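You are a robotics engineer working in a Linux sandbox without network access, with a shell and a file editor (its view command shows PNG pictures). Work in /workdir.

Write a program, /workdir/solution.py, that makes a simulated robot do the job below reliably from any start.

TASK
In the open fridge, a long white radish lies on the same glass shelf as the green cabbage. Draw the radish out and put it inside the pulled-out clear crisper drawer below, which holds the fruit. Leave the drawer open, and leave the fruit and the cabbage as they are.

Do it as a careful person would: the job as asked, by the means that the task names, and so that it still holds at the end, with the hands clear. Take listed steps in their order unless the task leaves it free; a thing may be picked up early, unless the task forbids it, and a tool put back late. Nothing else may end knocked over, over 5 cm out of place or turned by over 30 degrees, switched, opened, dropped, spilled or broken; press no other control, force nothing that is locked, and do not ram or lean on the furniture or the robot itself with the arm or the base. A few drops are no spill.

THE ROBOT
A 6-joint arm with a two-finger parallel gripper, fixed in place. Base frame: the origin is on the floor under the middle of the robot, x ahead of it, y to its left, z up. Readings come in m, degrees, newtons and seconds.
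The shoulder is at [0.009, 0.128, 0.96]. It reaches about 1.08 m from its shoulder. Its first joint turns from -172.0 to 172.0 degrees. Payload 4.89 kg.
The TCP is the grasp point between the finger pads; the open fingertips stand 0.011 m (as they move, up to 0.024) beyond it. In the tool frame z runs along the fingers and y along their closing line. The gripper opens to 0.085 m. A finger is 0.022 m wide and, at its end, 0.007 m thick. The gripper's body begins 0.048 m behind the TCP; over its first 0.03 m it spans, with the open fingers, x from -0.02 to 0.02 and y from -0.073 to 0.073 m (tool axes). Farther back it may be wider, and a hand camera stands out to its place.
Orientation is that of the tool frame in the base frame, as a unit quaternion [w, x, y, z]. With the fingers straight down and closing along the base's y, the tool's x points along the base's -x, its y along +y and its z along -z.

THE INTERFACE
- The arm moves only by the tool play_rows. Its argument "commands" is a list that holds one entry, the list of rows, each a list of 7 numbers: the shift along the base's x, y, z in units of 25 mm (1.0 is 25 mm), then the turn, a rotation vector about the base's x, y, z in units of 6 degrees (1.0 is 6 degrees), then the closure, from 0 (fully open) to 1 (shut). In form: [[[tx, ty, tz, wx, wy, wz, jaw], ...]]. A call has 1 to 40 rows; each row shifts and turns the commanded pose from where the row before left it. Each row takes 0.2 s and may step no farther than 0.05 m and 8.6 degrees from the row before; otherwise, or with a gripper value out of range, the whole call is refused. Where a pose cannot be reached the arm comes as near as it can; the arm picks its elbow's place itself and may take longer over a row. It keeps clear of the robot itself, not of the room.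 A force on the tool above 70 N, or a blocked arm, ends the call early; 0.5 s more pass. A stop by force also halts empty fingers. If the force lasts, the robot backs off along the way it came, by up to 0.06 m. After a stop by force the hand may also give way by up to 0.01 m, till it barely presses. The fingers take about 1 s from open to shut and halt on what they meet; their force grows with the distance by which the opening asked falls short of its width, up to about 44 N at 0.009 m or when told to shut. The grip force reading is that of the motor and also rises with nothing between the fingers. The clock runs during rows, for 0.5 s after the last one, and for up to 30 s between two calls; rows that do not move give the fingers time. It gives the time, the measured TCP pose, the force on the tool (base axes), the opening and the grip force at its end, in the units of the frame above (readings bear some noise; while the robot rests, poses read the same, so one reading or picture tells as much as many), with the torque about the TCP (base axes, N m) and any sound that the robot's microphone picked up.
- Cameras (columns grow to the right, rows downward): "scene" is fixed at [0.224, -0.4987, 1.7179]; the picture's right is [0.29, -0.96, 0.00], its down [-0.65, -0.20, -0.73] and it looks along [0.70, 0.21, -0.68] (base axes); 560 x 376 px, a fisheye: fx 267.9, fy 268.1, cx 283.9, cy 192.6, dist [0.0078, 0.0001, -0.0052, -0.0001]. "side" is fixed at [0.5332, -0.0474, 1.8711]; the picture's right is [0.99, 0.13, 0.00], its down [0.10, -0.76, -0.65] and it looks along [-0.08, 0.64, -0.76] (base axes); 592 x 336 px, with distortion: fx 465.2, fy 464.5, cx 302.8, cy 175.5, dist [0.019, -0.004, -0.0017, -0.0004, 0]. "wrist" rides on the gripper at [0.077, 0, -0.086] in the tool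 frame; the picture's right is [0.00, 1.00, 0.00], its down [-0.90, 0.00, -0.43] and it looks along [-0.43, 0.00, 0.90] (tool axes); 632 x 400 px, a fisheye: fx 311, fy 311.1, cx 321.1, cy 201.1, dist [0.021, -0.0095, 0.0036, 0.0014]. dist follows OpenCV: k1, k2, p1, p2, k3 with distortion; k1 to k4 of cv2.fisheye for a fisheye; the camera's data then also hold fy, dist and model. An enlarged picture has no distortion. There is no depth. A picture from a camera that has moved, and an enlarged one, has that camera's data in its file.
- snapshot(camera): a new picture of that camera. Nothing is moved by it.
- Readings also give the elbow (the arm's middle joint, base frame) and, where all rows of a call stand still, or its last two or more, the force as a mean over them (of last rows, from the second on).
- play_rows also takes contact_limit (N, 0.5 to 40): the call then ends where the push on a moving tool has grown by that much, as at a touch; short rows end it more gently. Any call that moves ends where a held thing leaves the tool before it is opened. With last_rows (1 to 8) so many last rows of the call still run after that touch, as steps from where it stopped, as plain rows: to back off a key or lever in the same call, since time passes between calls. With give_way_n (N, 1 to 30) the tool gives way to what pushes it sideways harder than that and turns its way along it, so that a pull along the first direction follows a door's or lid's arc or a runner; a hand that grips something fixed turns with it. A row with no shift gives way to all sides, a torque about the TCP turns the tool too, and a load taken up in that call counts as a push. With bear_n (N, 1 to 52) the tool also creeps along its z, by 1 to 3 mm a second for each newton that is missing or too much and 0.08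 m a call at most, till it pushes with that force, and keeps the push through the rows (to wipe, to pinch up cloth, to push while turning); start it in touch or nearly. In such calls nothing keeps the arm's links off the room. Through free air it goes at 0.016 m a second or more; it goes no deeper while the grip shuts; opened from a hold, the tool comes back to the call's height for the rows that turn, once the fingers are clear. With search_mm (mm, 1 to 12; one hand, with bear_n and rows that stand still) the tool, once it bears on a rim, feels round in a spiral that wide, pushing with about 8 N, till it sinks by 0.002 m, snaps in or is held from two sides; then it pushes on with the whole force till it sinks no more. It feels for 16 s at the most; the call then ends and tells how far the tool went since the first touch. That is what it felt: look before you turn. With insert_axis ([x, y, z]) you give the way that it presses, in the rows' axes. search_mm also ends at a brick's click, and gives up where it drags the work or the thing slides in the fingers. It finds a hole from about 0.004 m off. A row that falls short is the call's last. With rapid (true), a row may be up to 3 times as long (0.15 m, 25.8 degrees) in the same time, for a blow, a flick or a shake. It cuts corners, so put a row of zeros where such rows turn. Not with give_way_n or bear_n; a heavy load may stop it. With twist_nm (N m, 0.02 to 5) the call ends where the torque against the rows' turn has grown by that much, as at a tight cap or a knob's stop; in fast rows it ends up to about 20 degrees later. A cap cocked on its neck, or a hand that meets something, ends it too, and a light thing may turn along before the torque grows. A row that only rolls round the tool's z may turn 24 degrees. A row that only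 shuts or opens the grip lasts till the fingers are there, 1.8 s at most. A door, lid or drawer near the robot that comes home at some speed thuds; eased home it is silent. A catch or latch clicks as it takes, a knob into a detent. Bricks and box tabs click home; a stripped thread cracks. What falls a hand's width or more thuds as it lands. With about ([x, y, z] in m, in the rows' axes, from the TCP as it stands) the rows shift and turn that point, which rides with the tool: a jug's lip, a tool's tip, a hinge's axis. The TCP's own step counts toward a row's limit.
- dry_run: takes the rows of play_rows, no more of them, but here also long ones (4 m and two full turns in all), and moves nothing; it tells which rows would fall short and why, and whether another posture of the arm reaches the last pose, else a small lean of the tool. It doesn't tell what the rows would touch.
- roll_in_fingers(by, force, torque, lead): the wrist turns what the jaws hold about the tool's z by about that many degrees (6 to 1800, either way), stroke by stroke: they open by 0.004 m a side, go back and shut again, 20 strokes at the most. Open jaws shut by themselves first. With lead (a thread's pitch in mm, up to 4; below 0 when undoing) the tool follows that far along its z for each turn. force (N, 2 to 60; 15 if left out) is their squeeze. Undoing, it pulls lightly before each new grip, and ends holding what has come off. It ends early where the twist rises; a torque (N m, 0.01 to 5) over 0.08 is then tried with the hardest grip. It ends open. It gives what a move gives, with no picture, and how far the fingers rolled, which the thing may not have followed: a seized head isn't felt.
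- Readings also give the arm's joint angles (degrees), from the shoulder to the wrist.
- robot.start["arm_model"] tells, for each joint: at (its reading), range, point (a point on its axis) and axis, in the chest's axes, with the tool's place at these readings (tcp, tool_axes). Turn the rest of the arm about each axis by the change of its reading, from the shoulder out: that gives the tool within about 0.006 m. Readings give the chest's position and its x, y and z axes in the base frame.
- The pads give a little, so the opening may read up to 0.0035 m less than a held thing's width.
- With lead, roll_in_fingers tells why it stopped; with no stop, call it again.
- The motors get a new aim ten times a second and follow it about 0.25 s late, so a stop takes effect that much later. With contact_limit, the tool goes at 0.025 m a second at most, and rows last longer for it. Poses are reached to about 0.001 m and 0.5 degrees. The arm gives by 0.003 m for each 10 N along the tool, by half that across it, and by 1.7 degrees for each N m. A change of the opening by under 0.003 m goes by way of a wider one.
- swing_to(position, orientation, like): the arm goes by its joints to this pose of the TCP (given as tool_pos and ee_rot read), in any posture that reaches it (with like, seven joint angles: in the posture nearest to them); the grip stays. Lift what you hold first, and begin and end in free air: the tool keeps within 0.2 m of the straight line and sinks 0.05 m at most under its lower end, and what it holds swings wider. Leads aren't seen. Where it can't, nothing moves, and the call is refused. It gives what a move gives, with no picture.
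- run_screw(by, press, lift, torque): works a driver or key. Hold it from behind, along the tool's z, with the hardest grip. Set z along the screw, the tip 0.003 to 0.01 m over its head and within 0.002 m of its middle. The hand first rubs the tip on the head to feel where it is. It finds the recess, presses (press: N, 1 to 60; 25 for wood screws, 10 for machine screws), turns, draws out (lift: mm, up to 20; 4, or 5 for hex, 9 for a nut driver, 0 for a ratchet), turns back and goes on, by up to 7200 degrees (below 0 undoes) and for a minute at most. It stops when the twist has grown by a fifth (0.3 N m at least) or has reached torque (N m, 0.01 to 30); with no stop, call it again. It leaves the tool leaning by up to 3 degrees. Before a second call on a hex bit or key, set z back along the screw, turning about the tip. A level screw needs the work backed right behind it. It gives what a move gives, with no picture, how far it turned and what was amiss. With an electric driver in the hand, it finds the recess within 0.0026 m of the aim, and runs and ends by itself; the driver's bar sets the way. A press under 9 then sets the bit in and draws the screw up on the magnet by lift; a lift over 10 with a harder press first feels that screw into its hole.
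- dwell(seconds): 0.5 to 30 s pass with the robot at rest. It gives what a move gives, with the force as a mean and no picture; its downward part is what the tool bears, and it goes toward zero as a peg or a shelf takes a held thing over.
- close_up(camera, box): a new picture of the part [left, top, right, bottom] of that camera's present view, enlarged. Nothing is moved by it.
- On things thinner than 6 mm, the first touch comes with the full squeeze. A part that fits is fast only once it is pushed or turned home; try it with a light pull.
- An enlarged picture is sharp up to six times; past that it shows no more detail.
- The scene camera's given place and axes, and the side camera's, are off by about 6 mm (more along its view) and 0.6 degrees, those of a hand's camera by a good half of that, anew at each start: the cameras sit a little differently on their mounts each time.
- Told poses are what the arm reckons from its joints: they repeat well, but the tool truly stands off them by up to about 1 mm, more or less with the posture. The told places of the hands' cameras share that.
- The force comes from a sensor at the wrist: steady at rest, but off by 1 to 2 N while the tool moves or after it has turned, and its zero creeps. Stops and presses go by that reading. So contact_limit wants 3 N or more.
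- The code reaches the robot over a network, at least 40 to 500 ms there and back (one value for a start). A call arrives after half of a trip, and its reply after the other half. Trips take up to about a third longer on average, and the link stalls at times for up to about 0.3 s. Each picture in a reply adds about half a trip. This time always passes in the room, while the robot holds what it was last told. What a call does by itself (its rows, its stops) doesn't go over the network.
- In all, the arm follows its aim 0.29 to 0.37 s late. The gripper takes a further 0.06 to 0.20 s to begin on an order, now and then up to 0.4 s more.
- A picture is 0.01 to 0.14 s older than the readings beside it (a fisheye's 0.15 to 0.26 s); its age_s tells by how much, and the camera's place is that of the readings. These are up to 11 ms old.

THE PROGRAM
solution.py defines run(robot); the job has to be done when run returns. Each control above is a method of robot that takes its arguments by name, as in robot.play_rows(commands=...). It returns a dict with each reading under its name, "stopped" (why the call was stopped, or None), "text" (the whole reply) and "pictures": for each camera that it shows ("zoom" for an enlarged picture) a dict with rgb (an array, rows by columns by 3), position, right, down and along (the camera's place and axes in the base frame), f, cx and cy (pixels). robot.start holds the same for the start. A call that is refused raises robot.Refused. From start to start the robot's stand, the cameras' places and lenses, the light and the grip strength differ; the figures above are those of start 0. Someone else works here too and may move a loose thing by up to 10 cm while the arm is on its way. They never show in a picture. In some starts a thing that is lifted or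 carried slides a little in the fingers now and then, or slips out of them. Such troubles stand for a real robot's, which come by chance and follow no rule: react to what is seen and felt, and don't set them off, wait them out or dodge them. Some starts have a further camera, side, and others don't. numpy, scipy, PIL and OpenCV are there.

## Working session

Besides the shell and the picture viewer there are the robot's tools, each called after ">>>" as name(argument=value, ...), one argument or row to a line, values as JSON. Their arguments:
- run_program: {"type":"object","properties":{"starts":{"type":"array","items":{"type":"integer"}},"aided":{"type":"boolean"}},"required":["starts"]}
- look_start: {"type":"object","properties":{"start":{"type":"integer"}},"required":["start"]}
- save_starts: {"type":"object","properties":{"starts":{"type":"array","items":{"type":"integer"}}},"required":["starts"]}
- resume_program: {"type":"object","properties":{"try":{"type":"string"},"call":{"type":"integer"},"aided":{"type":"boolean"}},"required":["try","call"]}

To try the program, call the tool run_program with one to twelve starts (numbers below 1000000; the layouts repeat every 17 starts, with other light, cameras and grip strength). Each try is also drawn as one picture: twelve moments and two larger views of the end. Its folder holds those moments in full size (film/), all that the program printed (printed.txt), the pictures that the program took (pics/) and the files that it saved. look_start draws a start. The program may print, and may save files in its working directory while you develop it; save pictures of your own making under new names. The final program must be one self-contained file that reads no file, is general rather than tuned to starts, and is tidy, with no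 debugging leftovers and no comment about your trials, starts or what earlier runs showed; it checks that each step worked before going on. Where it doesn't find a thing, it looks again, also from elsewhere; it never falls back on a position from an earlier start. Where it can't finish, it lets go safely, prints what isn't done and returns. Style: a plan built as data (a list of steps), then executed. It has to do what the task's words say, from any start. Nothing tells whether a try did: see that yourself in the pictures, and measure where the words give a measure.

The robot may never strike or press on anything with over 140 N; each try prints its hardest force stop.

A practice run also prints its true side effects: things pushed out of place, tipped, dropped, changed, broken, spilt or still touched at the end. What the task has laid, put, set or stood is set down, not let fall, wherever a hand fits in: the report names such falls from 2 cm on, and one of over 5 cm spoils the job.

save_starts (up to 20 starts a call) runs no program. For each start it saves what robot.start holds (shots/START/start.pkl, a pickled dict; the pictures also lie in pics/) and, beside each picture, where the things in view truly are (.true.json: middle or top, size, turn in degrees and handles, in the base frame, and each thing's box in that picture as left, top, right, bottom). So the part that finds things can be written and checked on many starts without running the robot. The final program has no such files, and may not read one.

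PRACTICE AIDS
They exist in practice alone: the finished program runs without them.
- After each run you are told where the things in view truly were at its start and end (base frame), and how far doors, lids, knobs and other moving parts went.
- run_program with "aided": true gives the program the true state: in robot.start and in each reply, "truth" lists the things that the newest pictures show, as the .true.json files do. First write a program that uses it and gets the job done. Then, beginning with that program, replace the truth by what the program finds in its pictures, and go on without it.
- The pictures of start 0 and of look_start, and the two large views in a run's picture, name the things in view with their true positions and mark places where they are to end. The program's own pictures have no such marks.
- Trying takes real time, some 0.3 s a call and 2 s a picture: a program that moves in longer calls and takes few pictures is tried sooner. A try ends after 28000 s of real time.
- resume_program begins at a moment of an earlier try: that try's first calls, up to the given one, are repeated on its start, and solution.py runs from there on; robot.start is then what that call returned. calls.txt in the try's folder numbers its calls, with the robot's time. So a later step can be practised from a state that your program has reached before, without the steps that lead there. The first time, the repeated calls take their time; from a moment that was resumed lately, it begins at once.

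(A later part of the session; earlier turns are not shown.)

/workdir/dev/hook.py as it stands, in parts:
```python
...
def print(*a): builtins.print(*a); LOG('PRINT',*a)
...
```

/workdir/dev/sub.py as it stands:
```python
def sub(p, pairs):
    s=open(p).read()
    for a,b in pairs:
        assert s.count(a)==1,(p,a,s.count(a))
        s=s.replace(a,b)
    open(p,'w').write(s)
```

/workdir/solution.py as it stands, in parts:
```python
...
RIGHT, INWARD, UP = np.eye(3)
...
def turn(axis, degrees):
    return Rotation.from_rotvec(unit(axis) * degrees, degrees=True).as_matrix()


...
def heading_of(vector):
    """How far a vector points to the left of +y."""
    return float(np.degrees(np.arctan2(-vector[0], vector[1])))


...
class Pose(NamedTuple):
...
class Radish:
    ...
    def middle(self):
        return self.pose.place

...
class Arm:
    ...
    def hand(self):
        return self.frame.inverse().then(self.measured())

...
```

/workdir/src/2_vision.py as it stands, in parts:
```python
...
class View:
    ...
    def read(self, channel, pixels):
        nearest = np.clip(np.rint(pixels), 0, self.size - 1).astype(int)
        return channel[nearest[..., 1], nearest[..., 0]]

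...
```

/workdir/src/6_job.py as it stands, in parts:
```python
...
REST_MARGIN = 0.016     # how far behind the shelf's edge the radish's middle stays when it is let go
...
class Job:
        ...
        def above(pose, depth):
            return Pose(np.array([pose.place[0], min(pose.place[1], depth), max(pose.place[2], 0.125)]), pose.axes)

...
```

```bash
cd /workdir && cat src/3_*.py src/4_*.py
```

```text
# ---------------------------------------------------------------- finding the produce

NO_BALLS = np.zeros((0, 4))


def radish_colour(view):
    return (view.yellow > 0.155) & (view.red > 0.09 * view.yellow) & (view.red < 0.8 * view.yellow)


def held_radish_colour(view):
    """The radish's colour with the dark patch that shows in it where it is very near the lens."""
    coloured = smoothed(radish_colour(view), 7) | view.corners
    coloured[0] = True
    return binary_fill_holes(coloured)


def cabbage_colour(view):
    return (view.yellow > 0.24) & (view.red < 0.09 * view.yellow + 0.5 * (view.yellow - 0.4).clip(0))


def fruit_colour(view):
    return view.red > 0.28


class Outline:
    """Where a colour shows in a view, leaving out what the hand or other things may hide."""

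    def __init__(self, view, colour, others=NO_BALLS):
        self.view = view
        hidden = view.hand_mask() | view.corners | view.covered_by(others, 0.005)
        coloured = smoothed(colour(view), 7)
        self.inside, self.outside = coloured & ~hidden, ~coloured & ~hidden
        rim = self.inside & grown(self.outside, 1)
        self.rim = view.rays(np.argwhere(rim)[::5, ::-1])
        grid = view.grid(10)
        grid = grid[~view.read(hidden, grid)]
        self.rays, self.hits = view.rays(grid), view.read(coloured, grid)

    def holds(self, points):
        """For each point, whether it shows inside the outline and whether outside."""
        pixels = self.view.pixels(points)
        return [self.view.shows(pixels) & self.view.read(mask, pixels) for mask in (self.inside, self.outside)]

    def overlap(self, balls, nearby):
        """The pixels that the balls and the colour nearby share, and those that either takes."""
        misses = self.view.misses(self.rays, balls)
        return (self.hits & (misses < 0)).sum(), (self.hits & (misses < nearby) | (misses < 0)).sum()


def agreement(outlines, balls, nearby=0.06):
    shared, either = np.sum([outline.overlap(balls, nearby) for outline in outlines], axis=0)
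    return shared / (either + 5)


def within(outlines, heights, views_needed):
    """The points of the fridge at these heights that every outline allows."""
    points = np.array(list(product(np.arange(-0.25, 0.251, 0.01), np.arange(-0.27, 0.3, 0.01), heights)))
    inside, outside = np.sum([outline.holds(points) for outline in outlines], axis=0)
    return points[(inside >= views_needed) & (outside == 0)]


def fit_outlines(outlines, balls_of, spreads):
    """The change, within about these spreads, that makes the outlines' rays graze the balls."""
    spreads = np.array(spreads, float)
    change, free = np.zeros(len(spreads)), spreads > 0

    def errors(values, rims, noise):
        change[free] = values * spreads[free]
        balls = balls_of(change)
        misses = np.concatenate([o.view.misses(rim, balls) for o, rim in zip(outlines, rims)]) / noise
        return np.r_[0.5 * np.sign(misses) * np.sqrt(np.log1p(misses ** 2)), values]

    values = np.zeros(free.sum())
    for nearby, noise in ((0.05, 0.008), (0.012, 0.002)):
        rims = [o.rim[abs(o.view.misses(o.rim, balls_of(change))) < nearby] for o in outlines]
        values = least_squares(errors, values, args=(rims, noise), max_nfev=25).x
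        change[free] = values * spreads[free]
    return change


def fit_ball(outlines, ball):
    return ball + fit_outlines(outlines, lambda change: (ball + change)[None], (0.02, 0.02, 0.003, 0.003))


def find_cabbage(views):
    """The cabbage as one ball, or no ball where it does not show."""
    outlines = [Outline(view, cabbage_colour) for view in views]
    points = within(outlines, [CABBAGE_RADIUS], 1)
    if len(points) < 40:
        return NO_BALLS
    return fit_ball(outlines, np.r_[np.median(points, axis=0), CABBAGE_RADIUS])[None]


def find_fruit(views):
    """One ball for each fruit on the drawer's floor."""
    outlines = [Outline(view, fruit_colour) for view in views]
    points = within(outlines, [DRAWER_FLOOR + FRUIT_RADIUS], 1)
    points, fruit = points[points[:, 1] < DRAWER_BACK], NO_BALLS
    while len(points):
        near = np.linalg.norm(points[:, None] - points, axis=-1) < 0.9 * FRUIT_RADIUS
        crowd = points[near[near.sum(axis=1).argmax()]]
        if len(crowd) < 18:
            break
        fruit = np.vstack([fruit, fit_ball(outlines, np.r_[crowd.mean(axis=0), FRUIT_RADIUS])])
        points = points[np.linalg.norm(points - crowd.mean(axis=0), axis=1) > 1.1 * FRUIT_RADIUS]
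    return fruit


# How far a fit may change a radish, in the order of Radish.varied: first its pose, then its shape.
SEATED = (0.002, 0.002, 0.002, 0.03, 0.02)
NUDGED = (0.005, 0.005, 0.0005, 0.003, 0.02)
SLIPPED = (0.008, 0.008, 0.008, 0.1, 0.1)
LYING = (0.03, 0.03, 0.0015, 0.015, 0.3)
LOOSE = (0.04, 0.04, 0.04, 0.5, 0.5)
NEW_SHAPE = (0.005,) + (0.003,) * 5 + (0.008, 0.004, 0.002)
KNOWN_SHAPE = (0,) * 9


def fit_radish(outlines, radish, spreads):
    return radish.varied(fit_outlines(outlines, lambda change: radish.varied(change).balls(), spreads))


def find_radish(views, others, known=None):
    """The radish on the shelf, on the drawer's floor or leaning somewhere between, or None."""
    outlines = [Outline(view, radish_colour, others) for view in views]
    low, high = DRAWER_FLOOR + RADISH_RADIUS, RADISH_RADIUS
    best, least = None, 0.7
    for heights, freedom in (([high], LYING), ([low], LYING), (np.arange(low, high + 0.05, 0.015), LOOSE)):
        points = within(outlines, heights, 2)
        if len(points) < 30:
            continue
        along = np.linalg.eigh(np.cov(points.T))[1][:, -1]
        if known is None:
            guesses = [Radish.lying(points.mean(axis=0), along)]
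        else:
            guesses = [replace(known, pose=Radish.lying(points.mean(axis=0), way * along).pose) for way in (1, -1)]
        for guess in guesses:
            radish = fit_radish(outlines, guess, freedom + (NEW_SHAPE if known is None else KNOWN_SHAPE))
            score = agreement(outlines, radish.balls()) - 0.03 * (freedom is LOOSE)
            if score > least:
                best, least = radish, score
    return best


def confirm_radish(view, expected, others):
    """The radish at or very near its expected place, or None where it is not there."""
    outlines = [Outline(view, radish_colour, others)]
    radish = fit_radish(outlines, expected, NUDGED + KNOWN_SHAPE)
    near = np.linalg.norm(radish.middle - expected.middle) < 0.015
    return radish if near and agreement(outlines, radish.balls()) > 0.75 else None


def find_held_radish(view, expected, others):
    """How the radish now sits between the pads, in which it may slide and swing.

    Gives None where the picture does not tell, as when a level radish fills most of it.
    """
    hand, outlines = view.hand, [Outline(view, held_radish_colour, others)]
    if outlines[0].hits.mean() > 0.62:
        return None

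    def score(radish):
        return agreement(outlines, radish.balls())

    def slid(swing, along, down):
        axes = turn(hand.axes[:, 1], swing) @ expected.pose.axes
        across = np.cross(hand.axes[:, 1], axes[:, 0])
        return replace(expected, pose=Pose(hand.place + along * axes[:, 0] + down * across, axes))

    best = fit_radish(outlines, expected, SEATED + KNOWN_SHAPE)
    if score(best) > 0.87:
        return best
    slides = product(range(-104, 105, 8), np.arange(-0.1, 0.11, 0.02), np.arange(-0.03, 0.031, 0.01))
    guesses = sorted((slid(*slide) for slide in slides), key=score)[-6:]
    other = max((fit_radish(outlines, guess, SLIPPED + KNOWN_SHAPE) for guess in guesses), key=score)
    return other if score(other) > np.clip(score(best) + 0.2, 0.72, 0.9) else None


# ---------------------------------------------------------------- keeping clear

UPPER_ARM, FOREARM, WRIST_ASIDE, WRIST_LINK, WRIST_TO_TCP = 0.425, 0.392, 0.134, 0.1, 0.242
FULL_OPENING = 0.085
DOOR_SWING = 115


def door_boxes(side):
    """A door that stands wide open, and its bins."""
    mirror = np.diag([side, 1, 1])
    hinge = Pose(mirror @ (0.321, -0.228, 0), mirror @ turn(UP, DOOR_SWING))
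    return [(hinge, (-0.33, -0.04, -0.3), (0, 0.07, 0.6)), (hinge, (-0.28, 0, -0.2), (-0.085, 0.135, 0.45))]


# Each box is a frame and its lowest and highest corner in that frame.
BOXES = door_boxes(1) + door_boxes(-1) + [(ORIGIN, low, high) for low, high in (
    ((-0.26, 0.0, -0.008), (0.26, 0.31, 0.0)),                              # shelves
    ((-0.26, -0.028, 0.2), (0.26, 0.31, 0.21)),
    ((-0.26, -0.027, 0.328), (0.26, 0.31, 0.338)),
    ((-0.33, -0.21, 0.48), (0.33, 0.35, 0.6)),                              # ceiling
    ((-0.33, 0.31, -0.2), (0.33, 0.35, 0.6)),                               # walls
    ((-0.33, -0.2, -0.2), (-0.25, 0.35, 0.6)),
    ((0.25, -0.2, -0.2), (0.33, 0.35, 0.6)),
    ((-0.26, -0.31, -0.3), (0.26, 0.31, DRAWER_FLOOR)),                     # drawer
    ((-0.26, -0.31, -0.2), (0.26, DRAWER_FRONT, -0.005)),
    ((-0.26, DRAWER_BACK, -0.2), (0.26, DRAWER_BACK + 0.02, DRAWER_RIM)),
    ((-0.26, -0.31, -0.2), (-DRAWER_SIDE, DRAWER_BACK, DRAWER_RIM)),
    ((DRAWER_SIDE, -0.31, -0.2), (0.26, DRAWER_BACK, DRAWER_RIM)))]


def arm_balls(hand, shoulder):
    """The arm's links, elbow up, with the hand at this pose."""
    wrist = hand.backed(WRIST_TO_TCP).place
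    x, y, _ = wrist - shoulder
    bearing = np.arctan2(y, x) - np.arcsin(min(1, WRIST_ASIDE / np.hypot(x, y)))
    side = np.array([-np.sin(bearing), np.cos(bearing), 0])
    link = unit(np.cross(hand.axes[:, 2], side))
    knuckle = wrist - WRIST_LINK * link
    cuff = knuckle - WRIST_ASIDE * side
    span, toward = np.linalg.norm(cuff - shoulder), unit(cuff - shoulder)
    ahead = (UPPER_ARM ** 2 - FOREARM ** 2 + span ** 2) / (2 * span)
    elbow = shoulder + ahead * toward + np.sqrt(max(UPPER_ARM ** 2 - ahead ** 2, 0)) * np.cross(toward, side)
    links = ((shoulder + WRIST_ASIDE * side, elbow + WRIST_ASIDE * side, 0.06, 8), (elbow, cuff, 0.045, 14),
             (cuff - 0.02 * side, knuckle, 0.045, 6), (knuckle - 0.02 * link, wrist, 0.045, 5))
    return np.vstack([np.linspace([*start, radius], [*end, radius], count) for start, end, radius, count in links])


def ball_gaps(balls, others):
    """The least gap between some balls and each of the others."""
    distances = np.linalg.norm(balls[:, None, :3] - others[:, :3], axis=-1)
    return (distances - balls[:, None, 3] - others[:, 3]).min(axis=0)


def box_gaps(balls):
    """The least gap between some balls and each part of the fridge."""
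    gaps = []
    for frame, low, high in BOXES:
        points = frame.inner(balls[:, :3])
        beyond = np.maximum(low - points, points - high)
        distances = np.linalg.norm(beyond.clip(0), axis=1) + beyond.max(axis=1).clip(None, 0)
        gaps.append((distances - balls[:, 3]).min())
    return np.array(gaps)


class Option(NamedTuple):
    """A path for the hand, its gaps to the things around, and a cost (in m of gap) for choosing it."""
    path: list
    gaps: np.ndarray
    cost: float = 0.0

    @property
    def merit(self):
        """Roughly its least gap, but each tight spot counts and room beyond 4 cm does not."""
        return -0.006 * np.log(np.exp(-np.r_[self.gaps, 0.04] / 0.006).sum()) - self.cost
```

```bash
cd /workdir && cat src/5_*.py
```

```text
# ---------------------------------------------------------------- moving the arm

# Paces: the longest shift and turn of one row.
BRISK, STEADY, GENTLE, SLOW, CREEPING = (0.025, 6), (0.012, 4), (0.006, 3), (0.003, 1.5), (0.002, 1)


class Arm:
    """The robot's controls, with poses in the fridge's frame once that has been found."""

    def __init__(self, robot):
        self.robot, self.reading = robot, robot.start
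        self.frame = self.mount = ORIGIN
        self.aim = self.measured()
        self.closure = 0.0
        self.white = None
        self.base = np.add(robot.start["chest position"], robot.start["arm_model"]["point"][0])

    def measured(self):
        w, x, y, z = self.reading["ee_rot"]
        return Pose(np.array(self.reading["tool_pos"]), Rotation.from_quat([x, y, z, w]).as_matrix())

    @property
    def hand(self):
        return self.frame.inverse().then(self.measured())

    @property
    def shoulder(self):
        return self.frame.inner(self.base)

    @property
    def opening(self):
        return self.reading["gripper_width"]

    @property
    def load(self):
        return -self.reading["contact_force"][2]

    @property
    def holding(self):
        return self.closure > 0 and self.opening > 0.03

    def rows(self, path, pace):
        """The rows for a path, each with the aim (base frame) at which it ends."""
        aims = [self.aim] + poses_along(self.aim, [self.frame.then(pose) for pose in path], *pace)
        return [(np.r_[(b.place - a.place) / 0.025, turn_between(a.axes, b.axes) / 6, self.closure].tolist(), b)
                for a, b in zip(aims, aims[1:])]

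    def reaches(self, path):
        rows = self.rows(path, (0.04, 12))
        if len(rows) > 40:
            rows = self.rows(path, (1.0, 90))
        return "would fall short" not in self.robot.dry_run(commands=[[row for row, _ in rows]])["text"]

    def play(self, rows, **options):
        """Play rows and give the reply. Fingers that are still closing get the time to finish."""
        reply = self.reading = self.robot.play_rows(commands=[rows], **options)
        if self.holding and reply["finger_force"] < 8:
            self.reading = self.robot.play_rows(commands=[[self.still_row()] * 5])
        return reply

    def still_row(self):
        return [0, 0, 0, 0, 0, 0, self.closure]

    def move(self, path, pace, touch=None):
        """Follow a path. With touch (N), it ends where the hand meets something, and tells so."""
        held, rows = self.holding, self.rows(path, pace)
        options = {"contact_limit": touch} if touch else {}
        for first in range(0, len(rows), 40):
            part, aims = zip(*rows[first:first + 40])
            reply = self.play(list(part), **options)
            stopped = reply["stopped"]
            short = np.linalg.norm(self.measured().place - aims[-1].place) > 0.012
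            self.aim = self.measured() if stopped or short else aims[-1]
            if held and not self.holding:
                raise Setback("the radish slipped out of the fingers")
            if "leant on" in reply["text"]:
                raise Setback("the arm touched something")
            if stopped and touch:
                return True
            if stopped or short:
                raise Setback(stopped or "the arm fell short of its aim")
        return False

    def grip(self, closure):
        self.closure = float(closure)
        self.play([self.still_row()])

    def look(self):
        self.play([self.still_row()])
        picture = self.robot.snapshot(camera="wrist")["pictures"]["wrist"]
        return View(picture, self.measured(), self.opening, self.white).put_in(self.frame, self.mount)
```

```bash
cd /workdir && cat src/6_*.py
```

```text
# ---------------------------------------------------------------- the job

SHELF_LOOKS = [Pose(np.array(place), hand_axes(pitch, heading)) for place, pitch, heading in (
    ((-0.04, -0.21, 0.16), 75, 0), ((0.05, -0.125, 0.15), 68, 0), ((-0.07, -0.125, 0.125), 60, -25))]
DRAWER_LOOKS = [Pose(np.array(place), hand_axes(pitch, heading)) for place, pitch, heading in (
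    ((0.06, -0.13, 0.125), 90, 0), ((-0.04, -0.16, 0.125), 88, 0))]
SIDESTEPS = [(0, 0, 0), (0.02, -0.02, 0), (-0.025, -0.01, -0.01)]

REST_MARGIN = 0.016     # how far behind the shelf's edge the radish's middle stays when it is let go
SHALLOW = 20            # the slope up to which a radish settles flat as the hand goes straight down
STEEP = 75              # the pitch up to which the hand turns along with a radish that it lays flat
NEAR_FLOOR = 0.035      # the height from which the drawer's floor is felt for


class Job:
    """What is known so far, and the choice of paths that keep clear of it."""

    def __init__(self, robot):
        self.arm = Arm(robot)
        self.views = [View(robot.start["pictures"]["wrist"], self.arm.measured(), self.arm.opening)]
        self.sidesteps = cycle(SIDESTEPS)
        self.fridge = None
        self.cabbage = self.fruit = NO_BALLS
        self.radish = self.picked_at = None
        self.empty_load = 0.0
        self.set_down = False

    @property
    def others(self):
        return np.vstack([self.cabbage, self.fruit])

    def gaps(self, poses, held=None):
        """The least gaps of the arm and the open hand at these poses, with or without held balls."""
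        body = hand_balls(FULL_OPENING)
        if held is not None:
            body = np.vstack([body, held])
        balls = np.vstack([moved(body, pose) for pose in poses]
                          + [arm_balls(pose, self.arm.shoulder) for pose in poses[::-2]])
        return np.r_[box_gaps(balls), ball_gaps(balls, self.others)]

    def gaps_along(self, path, held):
        """The gaps on a path from here; what is touching now counts only where the path comes nearer."""
        hand = self.arm.hand
        return self.gaps(poses_along(hand, path), held) - np.minimum(self.gaps([hand], held) - 0.01, 0)

    def radish_gap(self, poses, body):
        if self.radish is None:
            return 1.0
        return ball_gaps(np.vstack([moved(body, pose) for pose in poses]), self.radish.balls()).min()

    def held_balls(self):
        return moved(self.radish.balls(), self.arm.hand.inverse())

    def choose(self, options, least):
        """The path of the best option that is in reach and keeps at least this gap, or None."""
        roomy = sorted((option for option in options if option.gaps.min() >= least), key=lambda o: -o.merit)
        return next((option.path for option in roomy[:40] if self.arm.reaches(option.path)), None)

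    def travel(self, goal):
        """Take the empty hand to a pose, straight or by way of the free space over the drawer."""
        def gaps(poses):
            return np.r_[self.gaps(poses), self.radish_gap(poses, hand_balls(FULL_OPENING))]

        def above(pose, depth):
            return Pose(np.array([pose.place[0], min(pose.place[1], depth), max(pose.place[2], 0.125)]), pose.axes)

        hand = self.arm.hand
        paths = [[goal]] + [[above(hand, out), above(goal, back), goal] for out, back in product((0.3, -0.12), repeat=2)]
        paths += [[above(hand, -0.12), SHELF_LOOKS[0], above(goal, -0.12), goal]]
        options = [Option(path, gaps(poses_along(hand, path)), 0.004 * len(path)) for path in paths]
        path = self.choose(options, min(0.008, gaps([hand]).min() - 0.002, gaps([goal]).min() - 0.002))
        if path is None:
            raise Setback("there is no clear way for the hand")
        self.arm.move(path, BRISK)

    def look_from(self, poses):
        views = []
        for pose in poses:
            self.travel(pose)
            views.append(self.arm.look())
        return views

    def survey(self):
        """Five views, the second and third of the drawer, from other places than the last time."""
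        sidestep = next(self.sidesteps)
        looks = SHELF_LOOKS[:1] + DRAWER_LOOKS[::-1] + SHELF_LOOKS[1:]
        return self.look_from([pose.shifted(sidestep) for pose in looks])

    def approaches(self, grasp, cost=0.0):
        """Ways in to a grasp from a stand-off, along the fingers, flatter or steeper."""
        body = hand_balls(FULL_OPENING)
        behind_fingers = body[body[:, 2] < -0.075]
        for flatter in (0, 15, 30, -25):
            back = turn(grasp.axes[:, 1], -flatter) @ grasp.axes[:, 2]
            poses = [grasp.shifted(-distance * back) for distance in np.linspace(0.08 + abs(flatter) / 1500, 0, 7)]
            gaps = np.r_[self.gaps(poses), self.radish_gap(poses, behind_fingers) + 0.006]
            yield Option([poses[0], grasp], gaps, cost + abs(flatter) / 20000)

    def grasps(self, offsets, pitches, cost_of, skews=(0,)):
        """Ways to take the radish between the pads, at these distances before its middle."""
        for way, offset, pitch, skew in product((1, -1), offsets, pitches, skews):
            behind, place, ahead = self.radish.spine(way * (np.array([-0.06, 0, 0.06]) - offset))
            grasp = Pose(place, hand_axes(pitch, heading_of(ahead - behind) + skew))
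            if self.gaps([grasp]).min() > 0:
                yield from self.approaches(grasp, cost_of(offset, pitch))

    def middle_grasp(self):
        """A way to a grip at which the radish hangs level, or None."""
        pitches = (57, 59, 61, 64, 70, 80, 90)
        return self.choose(self.grasps((0, 0.005, 0.01), pitches, lambda offset, _: 0.4 * offset), 0.006)

    def end_grasp(self):
        """A way to a grip on the end that points out of the fridge, as square as can be, or None."""
        def cost_of(offset, pitch):
            return 2 * offset ** 2 + abs(pitch - 54) / 2000

        paths = (self.choose(self.grasps((0.075, 0.09, 0.105), range(38, 63, 4), cost_of, skews), 0.004)
                 for skews in ((0,), (-12, 12), (-24, 24)))
        return next(filter(None, paths), None)

    def any_grasp(self):
        """A way to a grip as near to the middle as a fallen radish allows, or None."""
        offsets, pitches = np.arange(-0.09, 0.091, 0.015), range(50, 101, 10)
        return self.choose(self.grasps(offsets, pitches, lambda offset, _: 0.3 * abs(offset)), 0.003)

    def take(self, path):
        """Go to a stand-off, make sure that the radish is still there, move in and close on it."""
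        stand_off, grasp = path
        self.travel(stand_off)
        seen = confirm_radish(self.arm.look(), self.radish, self.others)
        if seen is None:
            raise Setback("the radish is no longer where it was seen")
        offset = self.radish.pose.inner(grasp.place)[0]
        grasp, self.radish = grasp.shifted(seen.spine(offset) - self.radish.spine(offset)), seen
        self.empty_load = self.arm.load
        self.arm.move([grasp], GENTLE, touch=5)
        if np.linalg.norm(self.arm.hand.place - grasp.place) > 0.005:
            raise Setback("the hand met something on its way to the radish")
        self.arm.grip(1)
        if not self.arm.holding:
            raise Setback("the fingers closed on nothing")
        self.picked_at, self.set_down = self.arm.hand, False

    def bring(self, path, pace, touch=None):
        """Move with the radish in the hand; tells whether it touched something."""
        before = self.arm.hand
        try:
            return self.arm.move(path, pace, touch)
        finally:
            self.radish = self.radish.carried(before, self.arm.hand)

    def touch_down(self, depth):
        """Creep down by this much or until something bears the radish; tells how far that was."""
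        before = self.arm.hand
        self.bring([before.shifted(-depth * UP)], CREEPING, touch=6)
        return before.place[2] - self.arm.hand.place[2]

    def look_at_held(self):
        """Look how the radish sits in the hand; tells how far it has moved there."""
        view, expected = self.arm.look(), self.radish
        if not self.arm.holding:
            raise Setback("the radish slipped out of the fingers")
        self.radish = find_held_radish(view, expected, self.others) or expected
        return np.linalg.norm(self.radish.balls() - expected.balls(), axis=1).max()

    def still_seated(self):
        if self.look_at_held() < 0.02:
            return True
        print(f"The radish slid in the fingers and now slopes by {self.radish.slope:.0f} degrees.")
        return False


def on_shelf(radish):
    return radish.slope < SHALLOW and radish.middle[1] > 0 and radish.middle[2] > 0


def in_drawer(radish):
    x, y, z, radius = radish.balls().T
    return bool(np.all((abs(x) < DRAWER_SIDE) & (DRAWER_FRONT < y) & (y < DRAWER_BACK) & (z + radius < DRAWER_RIM)))


def height_over_floor(radish):
    balls = radish.balls()
    return (balls[:, 2] - balls[:, 3]).min() - DRAWER_FLOOR


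def levelling(hand, radish):
    """The hand's arc that lays a sloping radish flat about its low end, and the radish after it.

    The hand turns along until it is steep; for the rest the radish swings in the pads.
    """
    hinge, ends = hand.axes[:, 1], radish.balls()[[0, -1], :3]
    forward = unit(np.cross(hinge, UP))
    low, high = ends[np.argsort(ends[:, 2])]
    rise = np.degrees(np.arctan2((high - low)[2], (high - low) @ forward))
    rise = rise if rise < 110 else rise - 180
    pitch = np.degrees(np.arctan2(-hand.axes[2, 2], hand.axes[:, 2] @ forward))
    leeway = max(STEEP - pitch, 0)
    rest = RADISH_RADIUS - (low[2] - DRAWER_FLOOR - height_over_floor(radish))

    def swung(pose, share):
        swing = turn(hinge, share * rise)
        return Pose(low + swing @ (pose.place - low) + share ** 3 * rest * UP, swing @ pose.axes)

    arc = [Pose(swung(hand, share).place, turn(hinge, np.clip(share * rise, 0, leeway)) @ hand.axes)
           for share in np.linspace(0, 1, 2 + int(abs(rise) / 10))[1:]]
    return arc, replace(radish, pose=swung(radish.pose, 1))


def landings(job):
    """Hand poses at which the radish touches the drawer's floor with room to lie: the best each way round."""
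    hand = job.arm.hand
    arc, flat = levelling(hand, job.radish)
    lying = Pose(flat.middle, turn(UP, heading_of(np.cross(hand.axes[:, 1], UP))))
    held_now, held_flat = job.held_balls(), moved(flat.balls(), arc[-1].inverse())
    for across in (-90, 90):
        options = []
        for x, y, skew in product(np.linspace(-0.075, 0.075, 7), np.arange(-0.145, -0.05, 0.015), (0, -20, 20)):
            spot = Pose(np.array([x, y, DRAWER_FLOOR + RADISH_RADIUS]), turn(UP, across + skew))
            landing, laid = (spot.then(lying.inverse().then(pose)) for pose in (hand, arc[-1]))
            gaps = np.minimum(job.gaps([landing.shifted(h * UP) for h in np.arange(0.02, 0.15, 0.025)], held_now),
                              job.gaps([laid.shifted(0.02 * UP)], held_flat))
            options.append(Option([landing], gaps, 0.05 * abs(x) + abs(skew) / 5000))
        yield max(options, key=lambda option: option.merit)


def carry_options(job):
    """Ways to swing the radish out from where it is to a place over a landing."""
    hand, held = job.arm.hand, job.held_balls()
    least_rise = max(0.0, 0.012 - height_over_floor(job.radish))
    for landing in landings(job):
        goal = landing.path[0]
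        way = (goal.place - hand.place) * (1, 1, 0)
        spin = heading_of(np.cross(goal.axes[:, 1], UP)) - heading_of(np.cross(hand.axes[:, 1], UP))
        for rise, aside in product((0, 0.05, 0.09, 0.2), (0, -0.02, 0.02, -0.05, 0.05)):
            path = [Pose(hand.place + drawn * way + bowed * aside * RIGHT + (least_rise + rise) * UP,
                         turn(UP, turned * spin) @ hand.axes)
                    for drawn, turned, bowed in ((0, 0, 0.5), (0.4, 0.15, 0.8), (0.95, 0.55, 1), (1, 1, 0))]
            gaps = np.r_[job.gaps_along(path, held), landing.gaps]
            yield Option(path, gaps, landing.cost + 0.06 * rise + 0.1 * abs(aside) + abs(spin) / 20000)


# ---------------------------------------------------------------- the steps

def spot_fridge(job):
    """Find the fruit drawer from where the arm starts, turning the hand to look around if need be."""
    arm, start = job.arm, job.arm.hand
    outward = unit((start.place - arm.shoulder) * (1, 1, 0))
    for tilt, spin in ((0, 0), (12, 0), (0, 45), (0, -45)):
        if tilt or spin:
            axes = turn(np.cross(outward, UP), tilt) @ turn(UP, spin) @ start.axes
            arm.move([Pose(start.place, axes)], STEADY, touch=12)
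            job.views.append(arm.look())
        job.fridge = find_fruit_row([view.put_in(ORIGIN) for view in job.views], arm.base)
        if job.fridge is not None:
            arm.frame = frame_of(job.fridge)
            return
    raise Setback("the fruit drawer is not in sight")


def face_fridge(job):
    """Swing round the arm's base to the gap between the doors and look in."""
    arm, start = job.arm, job.arm.hand
    reach = (start.place - arm.shoulder) * (1, 1, 0)
    heading = heading_of(SHELF_LOOKS[0].place - arm.shoulder)
    swing, spin = wrapped(heading - heading_of(reach)), turn_between(start.axes, hand_axes(90, heading))
    path = [Pose(start.place - reach + turn(UP, share * swing) @ reach, turn(spin, share * np.linalg.norm(spin)) @ start.axes)
            for share in np.linspace(0, 1, 7)[1:]]
    ahead = arm.shoulder + turn(UP, heading) @ (0, 0.46, 0)
    path.append(Pose(np.r_[ahead[:2], 0.23], hand_axes(62, heading)))
    if arm.move(path, BRISK, touch=20):
        arm.move([start], STEADY, touch=20)
        raise Setback("the hand met something in front of the fridge")
    job.views.append(arm.look())
    found = find_fridge(job.views, job.fridge)
    if found is None:
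        raise Setback("the fridge's shelves and sides do not show")
    job.fridge, arm.mount = found
    arm.frame = frame_of(job.fridge)


def measure_fridge(job):
    """Look at the shelf and into the drawer from several sides and fit the fridge to all of it."""
    arm = job.arm
    job.views += job.survey()
    found = fit_fridge(job.views, job.fridge)
    if found is None:
        raise Setback("the fridge's edges do not agree between the pictures")
    job.fridge, arm.mount = found
    arm.frame, arm.white = frame_of(job.fridge), job.views[-1].white
    job.views = [view.put_in(arm.frame, arm.mount) for view in job.views[-5:]]


def find_produce(job):
    """Find the fruit, the cabbage and the radish, in new pictures unless fresh ones are at hand."""
    views, job.views = job.views or job.survey(), []
    job.cabbage, job.fruit = find_cabbage(views), find_fruit(views[1:3])
    radish = find_radish(views, job.others, job.radish)
    if radish is None or not len(job.cabbage) or not len(job.fruit):
        raise Setback("the radish, the cabbage or the fruit does not show clearly")
    job.radish = radish


def draw_forward(job):
    """Slide the radish by its near end until its middle is just behind the shelf's edge."""
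    path = job.end_grasp()
    if path is None:
        raise Setback("the hand does not fit round the radish's near end")
    job.take(path)
    if job.look_at_held() > 0.015:
        raise Setback("the radish does not sit in the fingers as planned")

    hand, middle = job.arm.hand, job.radish.middle
    heading = heading_of(hand.axes[:, 2])
    held, options = job.held_balls(), []
    for aside in np.arange(-0.09, 0.091, 0.015):
        spot = Pose(np.array([middle[0] + aside, REST_MARGIN, middle[2] + 0.003]), turn(UP, np.clip(heading, -6, 6) - heading))
        goal = spot.then(hand.shifted(-middle))
        path = [hand.shifted((0.65 * aside, 0, 0.003)), goal]
        regrip = Pose(spot.place, hand_axes(55))
        gaps = np.r_[job.gaps_along(path, held), job.gaps([regrip]), ball_gaps(moved(held, goal), job.others) - 0.01]
        options.append(Option(path, gaps, 0.05 * abs(aside)))
    path = job.choose(options, 0.002)
    if path is None or job.bring(path, GENTLE, touch=15):
        raise Setback("the radish does not slide freely to the shelf's edge")
    let_go(job)
    seen = confirm_radish(job.arm.look(), job.radish, job.others)
    if seen is None:
        raise Setback("the radish did not stay at the shelf's edge")
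    job.radish = seen


def pick_up(job):
    """Grip the radish at its middle, or as near to that as a fallen one allows, and lift it a little."""
    shelved = on_shelf(job.radish)
    path = job.middle_grasp() or (None if shelved else job.any_grasp())
    if path is None:
        raise Setback("the hand does not fit round the radish")
    job.take(path)
    job.bring([job.arm.hand.shifted((0, -0.01 * shelved, 0.013))], GENTLE)
    if job.still_seated() and job.arm.load - job.empty_load < 2:
        raise Setback("the hand does not bear the radish's weight")


def carry_over_drawer(job):
    """Swing the radish out over a free part of the drawer, planning anew whenever it has slid."""
    for _ in range(6):
        path = job.choose(carry_options(job), -0.005)
        if path is None:
            raise Setback("there is no clear way to a free part of the drawer")
        for leg in (path[:2], path[2:3], path[3:]):
            touched = job.bring(leg, STEADY, touch=20)
            if not job.still_seated() or touched:
                break
        else:
            return
    raise Setback("the radish keeps sliding in the fingers or catching on something")


def lower(job):
    """Go down until the radish's lowest part is on the drawer's floor."""
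    touches = 0
    while height_over_floor(job.radish) > NEAR_FLOOR:
        if touches > 2:
            raise Setback("something is in the way under the radish")
        drop = min(0.05, height_over_floor(job.radish) - NEAR_FLOOR + 0.01)
        touches += job.bring([job.arm.hand.shifted(-drop * UP)], GENTLE, touch=7)
        job.still_seated()
    job.touch_down(max(height_over_floor(job.radish), 0) + 0.015)


def lay_flat(job):
    """Lower the radish, round its low end if it slopes, until the floor is felt to bear it."""
    for _ in range(20):
        job.look_at_held()
        if job.radish.slope > SHALLOW:
            arc, _ = levelling(job.arm.hand, job.radish)
            if job.gaps(arc).min() < -0.02:
                raise Setback("there is no room to lay the radish flat")
            job.bring(arc, SLOW, touch=7)
        elif job.touch_down(0.04) < 0.004:
            job.set_down = True
            return
    raise Setback("the radish does not come to lie flat")


def let_go(job):
    """Open the hand and draw it back from the radish."""
    arm = job.arm
    arm.grip(0)
    if arm.opening < FULL_OPENING - 0.005:
        arm.grip(0)
    if job.radish_gap([arm.hand], hand_balls(FULL_OPENING)) < 0.02:
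        ways_out = (option._replace(path=option.path[:1]) for option in job.approaches(arm.hand))
        path = job.choose(ways_out, -1.0)
        if path is None or arm.move(path, GENTLE, touch=10):
            raise Setback("the hand does not come clear of the radish")


def check_drawer(job):
    """See from above that the radish lies inside the drawer, and end with the hand well clear."""
    views = job.look_from(DRAWER_LOOKS + SHELF_LOOKS[:1])
    job.fruit = find_fruit(views[:2])
    radish = find_radish(views, job.others, job.radish)
    if radish is None or not in_drawer(radish):
        raise Setback("the radish is not seen lying inside the drawer")
    job.radish = radish


def make_safe(job):
    """After a setback, rest whatever is held on its shelf or in the drawer, and free the hand."""
    def put_back(job):
        job.bring([job.picked_at.shifted((0, -0.008, 0.01)), job.picked_at], GENTLE, touch=10)

    over_shelf = job.arm.holding and job.radish.middle[2] > 0 and job.radish.balls()[:, 1].max() > -RADISH_RADIUS
    for action in ([put_back] if over_shelf else [lower, lay_flat]) + [let_go]:
        try:
            if job.arm.holding or action is let_go:
                action(job)
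        except (Setback, job.arm.robot.Refused) as trouble:
            print(f"While letting go: {trouble}.")


def middle_is_barred(job):
    """Whether the shelf above keeps the hand from the radish's middle."""
    return on_shelf(job.radish) and job.middle_grasp() is None


def needs_placing(job):
    """A radish inside the drawer stays once it has been set down, or where the hand cannot get at it."""
    return not in_drawer(job.radish) or not (job.set_down or job.middle_grasp() is None)


def is_holding(job):
    return job.arm.holding


class Step(NamedTuple):
    name: str
    action: Callable
    retry_from: Callable = find_produce
    only_if: Optional[Callable] = None


PLAN = [
    Step("spot the fridge", spot_fridge, retry_from=spot_fridge),
    Step("face the fridge", face_fridge, retry_from=spot_fridge),
    Step("measure the fridge", measure_fridge, retry_from=measure_fridge),
    Step("find the radish, the cabbage and the fruit", find_produce),
    Step("draw the radish to the shelf's edge", draw_forward, only_if=middle_is_barred),
    Step("pick the radish up", pick_up, only_if=needs_placing),
    Step("carry it over the drawer", carry_over_drawer, only_if=is_holding),
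    Step("lower it into the drawer", lower, only_if=is_holding),
    Step("lay it flat", lay_flat, only_if=is_holding),
    Step("let go of it", let_go),
    Step("check the drawer", check_drawer),
]
MOST_SETBACKS = 8


def run(robot):
    job, actions = Job(robot), [step.action for step in PLAN]
    number = setbacks = 0
    while number < len(PLAN):
        step = PLAN[number]
        try:
            if step.only_if is None or step.only_if(job):
                step.action(job)
            number += 1
        except (Setback, robot.Refused) as trouble:
            print(f"Could not {step.name}: {trouble}.")
            make_safe(job)
            setbacks += 1
            if setbacks > MOST_SETBACKS:
                print("Not done: " + "; ".join(step.name for step in PLAN[number:]) + ".")
                return
            number = actions.index(step.retry_from)
    print("Done: the radish lies in the open crisper drawer.")
```

```bash
cd /workdir && cat src/*.py > /tmp/final.py && (python -m pyflakes /tmp/final.py || true) && awk 'length>120{print FILENAME": "FNR": "length}' src/*.py; python - <<'E'
import ast,re,collections
s=open('/tmp/final.py').read()
t=ast.parse(s)
names=set()
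for n in ast.walk(t):
    if isinstance(n,(ast.FunctionDef,ast.ClassDef)): names.add(n.name)
    if isinstance(n,ast.Name) and isinstance(n.ctx,ast.Store): names.add(n.id)
    if isinstance(n,ast.Attribute) and isinstance(n.ctx,ast.Store): names.add(n.attr)
    if isinstance(n,ast.alias): names.add(n.asname or n.name)
for n in sorted(names):
    c=len(re.findall(r'\b'+re.escape(n)+r'\b',s))
    if c<2: print('once',n)
E
cat dev/hook.py | head -120; ls; ls runs 2>/dev/null | tail
```

```text
src/6_job.py: 68: 121
src/6_job.py: 267: 126
src/6_job.py: 317: 127
once run


# ---- dev hook
import builtins, pickle, time
np.set_printoptions(suppress=True,linewidth=220)
def LOG(*a):
    with open('log.txt','a') as f: builtins.print(*a,file=f)
def print(*a): builtins.print(*a); LOG('PRINT',*a)
def _rs(r): return None if r is None else f'mid {(r.middle*1000).round(0)} head {wrapped(heading_of(r.along),180):.0f} slope {r.slope:.0f} hf {height_over_floor(r)*1000:.0f}'
def _ps(h):
    f=unit(np.cross(h.axes[:,1],UP)); return f'{(h.place*1000).round(0)} p{np.degrees(np.arctan2(-h.axes[2,2],h.axes[:,2]@f)):.0f} h{heading_of(f):.0f}'
_S={'shots':[],'K':{},'n':0}
def _track(arm,r):
    T=r.get('truth') or []; T=T['things'] if isinstance(T,dict) else T
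    for t in T:
        if t['name'] in('white radish','cabbage','apple'):
            v=(np.array(t['centre']),t['yaw'],t['tilt']); o=_S['K'].get(t['name'])
            if o is None or np.abs(o[0]-v[0]).max()>0.002 or abs(o[1]-v[1])>1 or abs(o[2]-v[2])>1:
                _S['K'][t['name']]=v
                if o is not None: LOG('        TRUE',t['name'],(arm.frame.inner(v[0])*1000).round(0),v[1:])
_play=Arm.play
def play(s,rows,**o):
    r=l=_play(s,rows,**o)
    if l is not s.reading: LOG('   (settled to w',s.reading['gripper_width'],s.reading['finger_force'],')')
    extra=[x[:170] for x in l['text'].split('\n') if 'stopped' not in x and x.split(':')[0] not in ('t','mean force','tool_pos','ee_rot','contact_force','ft_torque','gripper_width','finger_force','joint angles','elbow','chest position','chest axes','head pan, tilt',"joints allow a turn about the tool's z of")]
    if np.abs(np.array(rows)[:,:6]).max()>0 or extra or abs(l['gripper_width']-_S.get('w',0))>0.0005:
        LOG('   t',l['t'],len(rows),_ps(s.hand),'F',(np.array(l['contact_force'])@s.frame.axes).round(1),'w',l['gripper_width'],l['finger_force'],(l['stopped'] or '')[:50],extra or '')
    _S['w']=l['gripper_width']; _track(s,s.reading); return r
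Arm.play=play
_look=Arm.look
def look(s):
    v=_look(s); _S['shots'].append(dict(pic=v.picture,hand=tuple(v.told_hand),opening=v.opening,white=s.white,frame=tuple(s.frame),mount=tuple(s.mount),step=_S.get('step'),t=s.reading['t'],others=_S['job'].others,radish=_S['job'].radish and (tuple(_S['job'].radish.pose),_S['job'].radish.length,_S['job'].radish.radii,_S['job'].radish.bend))); return v
Arm.look=look
_choose=Job.choose
def choose(s,options,least):
    t0=time.process_time(); options=list(options); p=_choose(s,options,least); o=[o for o in options if o.path is p]
    b=o[0] if o else max(options,key=lambda o:o.merit,default=None)
    LOG('  choose',len(options),'ok' if o else 'NONE',b and (round(b.gaps.min()*1000),int(b.gaps.argmin()),round(b.merit*1000,1),[_ps(q) for q in b.path]),round(time.process_time()-t0,1)); return p
Job.choose=choose
def _wrap(name):
    f=globals()[name]
    def g(*a,**k):
        r=f(*a,**k); v=a[0] if isinstance(a[0],list) else [a[0]]
        LOG('  ',name,'#%d'%(len(_S['shots'])-1),_rs(r),r and round(agreement([Outline(x,radish_colour,_S['job'].others) for x in v],r.balls()),2)); return r
    globals()[name]=g
for _n in('find_radish','confirm_radish','find_held_radish'): _wrap(_n)
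def _step(st):
    def g(job):
        _S['job']=job; _S['step']=st.name; LOG('STEP',st.name)
        if st.name in _BEFORE: _BEFORE[st.name](job)
        st.action(job)
    return g
_BEFORE={}
_W={st.action:_step(st) for st in PLAN}
PLAN=[Step(st.name,_W[st.action],_W[st.retry_from],st.only_if) for st in PLAN]
_run=run
def run(robot):
    try: _run(robot)
    finally: pickle.dump(_S['shots'],open('views.pkl','wb'))
dev
m.png
m_scene.png
m_side.png
m_wrist.png
mont.py
pics
runs
shots
solution.py
src
src_v1
start0
summ.py
017_start37
017_start38
017_start39
017_start40
018_start41
018_start42
018_start43
018_start44
018_start45
018_start46
python3.13: No module named pyflakes
```

```bash
cd /workdir && cat dev/lg.sh; d=$(dirname $(ls -d */018_start43* 2>/dev/null | head -1)); echo $d; grep -l -E "leant|blocked|out of reach" */01[78]_*/printed.txt; grep -h -E "Could not|While letting|slid in|Done|Not done" */018_start43*/printed.txt
```

```text
#!/bin/bash
# usage: lg.sh start [from-pattern] [width]
sed -n "/${2:-STEP pick}/,\$p" $(ls -d runs/*_start$1 | tail -1)/log.txt | grep -v "choose 6 ok" | sed 's/np.float64//g; s/  */ /g; s/find_held_radish/held/; s/stopped in row/STOP/' | cut -c1-${3:-170}
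runs
The radish slid in the fingers and now slopes by 71 degrees.
The radish slid in the fingers and now slopes by 84 degrees.
Could not lay it flat: the radish slipped out of the fingers.
Done: the radish lies in the open crisper drawer.
```

```bash
cd /workdir && dev/lg.sh 43 "STEP pick" 190 | tail -70
```

```text
STEP pick the radish up
 choose 40 ok (15, 22, (5.4), ['[ 9. -85. 84.] p59 h-7', '[20. 2. 36.] p59 h-7']) 0.1
 t 53.5 2 [ 10. -85. 84.] p59 h-7 F [-0.4 -0.5 0.2] w 0.0851 0.0 
 confirm_radish #9 mid [21. 13. 36.] head -6 slope 1 hf 173 0.93
 t 59.4 17 [20. 3. 35.] p59 h-7 F [-0.4 -0.8 -0.7] w 0.0851 0.1 
 t 61.4 1 [19. 3. 35.] p59 h-7 F [-2. 1.5 -0.2] w 0.0718 28.9 
 t 62.7 3 [20. -8. 47.] p59 h-7 F [-0.6 0.4 -8.3] w 0.0718 28.0 
 TRUE white radish [25. 6. 49.] (-138.0, 2)
 held #10 None None
STEP carry it over the drawer
 choose 40 ok (13, 4, (3.1), ['[20. -8. 47.] p59 h-7', '[ 8. -50. 47.] p59 h-19', '[ -9. -109. 47.] p59 h-53', '[ -10. -114. 47.] p59 h-90']) 1.0
 t 67.5 5 [ 9. -51. 45.] p59 h-19 F [-0.1 -0.8 -8.4] w 0.0718 28.5 
 TRUE white radish [ 16. -38. 47.] (-151.0, 2)
INJECT slip -19 1
 t 69.9 2 [ 9. -53. 48.] p59 h-20 F [ 0.9 -4.3 1.9] w 0.0659 28.4 
 TRUE white radish [ 9. -63. -47.] (-149.0, 63)
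 held #11 mid [ 5. -66. -51.] head -20 slope 71 hf -7 0.97
PRINT The radish slid in the fingers and now slopes by 71 degrees.
 choose 40 ok (11, 29, (-0.6), ['[ 9. -53. 66.] p59 h-20', '[ -9. -84. 66.] p59 h-30', '[ -35. -126. 66.] p59 h-58', '[ -37. -130. 66.] p59 h-90']) 1.0
 t 75.9 6 [ -9. -85. 65.] p59 h-30 F [ 0.3 -0.8 -7.9] w 0.0651 26.4 
 TRUE white radish [ 1. -73. -35.] (-154.0, 78)
 held #12 mid [ -3. -75. -32.] head -34 slope 84 hf 7 0.97
PRINT The radish slid in the fingers and now slopes by 84 degrees.
 choose 40 ok (5, 31, (-8.2), ['[ -9. -85. 70.] p59 h-30', '[ -31. -103. 70.] p59 h-39', '[ -60. -128. 70.] p59 h-63', '[ -62. -130. 70.] p59 h-90']) 1.1
 t 81.2 4 [ -29. -104. 69.] p59 h-39 F [-1. -0.7 -8.5] w 0.0651 25.9 
 TRUE white radish [-18. -93. -31.] (-163.0, 78)
 held #13 mid [-22. -95. -28.] head -43 slope 83 hf 11 0.97
 t 84.6 6 [ -59. -129. 69.] p59 h-63 F [-0.6 -0.6 -9.7] w 0.0651 26.3 
 TRUE white radish [ -44. -123. -30.] (172.0, 78)
 held #14 mid [ -47. -123. -32.] head -67 slope 83 hf 7 0.96
 t 87.9 7 [ -62. -131. 69.] p59 h-90 F [-0.3 -1.4 -9.9] w 0.0651 26.0 
 TRUE white radish [ -47. -132. -31.] (145.0, 78)
 held #15 mid [ -49. -132. -33.] head -86 slope 83 hf 7 0.96
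STEP lower it into the drawer
 t 91.0 12 [ -61. -132. 61.] p59 h-90 F [-0.4 -0.3 -5.3] w 0.0651 25.8 STOP 7: the force on the tool changed by 
 TRUE white radish [ -46. -133. -38.] (145.0, 78)
STEP lay it flat
 held #16 mid [ -48. -132. -40.] head -88 slope 83 hf -1 0.96
 t 96.8 40 [ -9. -131. 55.] p72 h-90 F [ 2.7 -0.9 -1.3] w 0.0648 26.0 STOP 21: the force on the tool changed b 
 TRUE white radish [ -16. -133. -45.] (141.0, 65)
 held #17 mid [ -19. -132. -46.] head -88 slope 69 hf -1 0.96
 t 101.0 40 [ 20. -131. 46.] p75 h-90 F [-0.6 -0.4 0. ] w 0.0266 1.2 STOP 13: the held thing left the tool; t 
 TRUE white radish [ 37. -153. -135.] (132.0, 8)
PRINT Could not lay it flat: the radish slipped out of the fingers.
 t 103.1 1 [ 20. -132. 46.] p75 h-90 F [-1. -0.1 0.3] w 0.0851 0.1 
 choose 4 ok (31, 5, (29.3), ['[ -0. -132. 124.] p75 h-90']) 0.0
 t 107.1 14 [ -1. -133. 123.] p75 h-90 F [ 0.7 -0.3 -1.1] w 0.0851 0.0 
STEP find the radish, the cabbage and the fruit
 t 111.1 16 [ -20. -231. 160.] p75 h0 F [2.8 3.9 5.1] w 0.0851 0.4 
 t 113.5 3 [ -20. -181. 125.] p88 h0 F [2. 2.7 5.8] w 0.0851 0.1 
 t 116.4 5 [ 80. -151. 125.] p90 h0 F [1.8 3. 4.6] w 0.0851 0.0 
 t 121.0 14 [ 70. -147. 149.] p68 h0 F [2.4 3.2 4.2] w 0.0851 0.0 
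 t 123.9 5 [ -49. -146. 125.] p60 h-25 F [2.6 2.5 3.7] w 0.0851 0.1 
 find_radish #22 mid [ 37. -152. -137.] head 85 slope 1 hf 0 0.95
 choose 0 NONE None 0.0
STEP let go of it
STEP check the drawer
 t 128.6 7 [ 60. -132. 124.] p90 h0 F [1.8 3.1 4.4] w 0.0851 0.0 
 t 131.4 5 [ -40. -162. 125.] p88 h-0 F [1.9 3.5 5.3] w 0.0851 0.0 
 t 133.9 3 [ -40. -212. 159.] p75 h-0 F [2.6 3.3 5.3] w 0.0851 0.1 
 find_radish #25 mid [ 37. -151. -137.] head 85 slope 1 hf -0 0.96
PRINT Done: the radish lies in the open crisper drawer.
```

```bash
cd /workdir && cat dev/sub.py; dev/lg.sh 35 "STEP spot" 150 | head -5; ls runs/016_start35 runs/016_start35/film
```

```text
def sub(p, pairs):
    s=open(p).read()
    for a,b in pairs:
        assert s.count(a)==1,(p,a,s.count(a))
        s=s.replace(a,b)
    open(p,'w').write(s)
STEP spot the fridge
STEP face the fridge
 t 8.4 17 [ -31. -317. 230.] p62 h5 F [-0.3 1.1 0.5] w 0.0851 0.0 
STEP measure the fridge
 t 13.7 5 [ -40. -210. 160.] p75 h-0 F [0.1 1.5 0.5] w 0.0851 0.0 
runs/016_start35:
calls.txt
film
film.png
log.txt
pics
printed.txt
solution.py
views.pkl

runs/016_start35/film:
00_0s.png
01_17s.png
02_29s.png
03_41s.png
04_54s.png
05_66s.png
06_77s.png
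07_88s.png
08_99s.png
09_113s.png
10_127s.png
11_141s.png
```

```bash
cd /workdir && python - <<'E'
import sys; sys.path.insert(0,'dev')
from sub import sub
sub('src/6_job.py',[
("""        paths = [[goal]] + [[above(hand, out), above(goal, back), goal] for out, back in product((0.3, -0.12), repeat=2)]
""","""        paths = [[goal]]
        paths += [[above(hand, out), above(goal, back), goal] for out, back in product((0.3, -0.12), repeat=2)]
"""),
("""    path = [Pose(start.place - reach + turn(UP, share * swing) @ reach, turn(spin, share * np.linalg.norm(spin)) @ start.axes)
""","""    path = [Pose(start.place - reach + turn(UP, share * swing) @ reach,
                 turn(spin, share * np.linalg.norm(spin)) @ start.axes)
"""),
("""        spot = Pose(np.array([middle[0] + aside, REST_MARGIN, middle[2] + 0.003]), turn(UP, np.clip(heading, -6, 6) - heading))
""","""        spot = Pose(np.array([middle[0] + aside, REST_MARGIN, middle[2] + 0.003]), straightened)
"""),
("""    heading = heading_of(hand.axes[:, 2])
    held, options""","""    heading = heading_of(hand.axes[:, 2])
    straightened = turn(UP, np.clip(heading, -6, 6) - heading)
    held, options"""),
])
E
cat src/*.py > solution.py && python -c "import solution; print('ok', len(solution.PLAN))" && awk 'length>120' solution.py; grep -n -i -E "truth|pickle|open\(|LOG|start[ _]?[0-9]|trial|inject" solution.py; rm -rf __pycache__; wc -l solution.py
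```

```text
ok 11
185:    """A wrist picture as log brightness, redness and yellowness, with the camera that took it."""
197:        red, self.light, blue = np.moveaxis(np.log(smooth + 6), -1, 0)
516:        return np.r_[0.5 * np.sign(misses) * np.sqrt(np.log1p(misses ** 2)), values]
697:        return -0.006 * np.log(np.exp(-np.r_[self.gaps, 0.04] / 0.006).sum()) - self.cost
1273 solution.py
```

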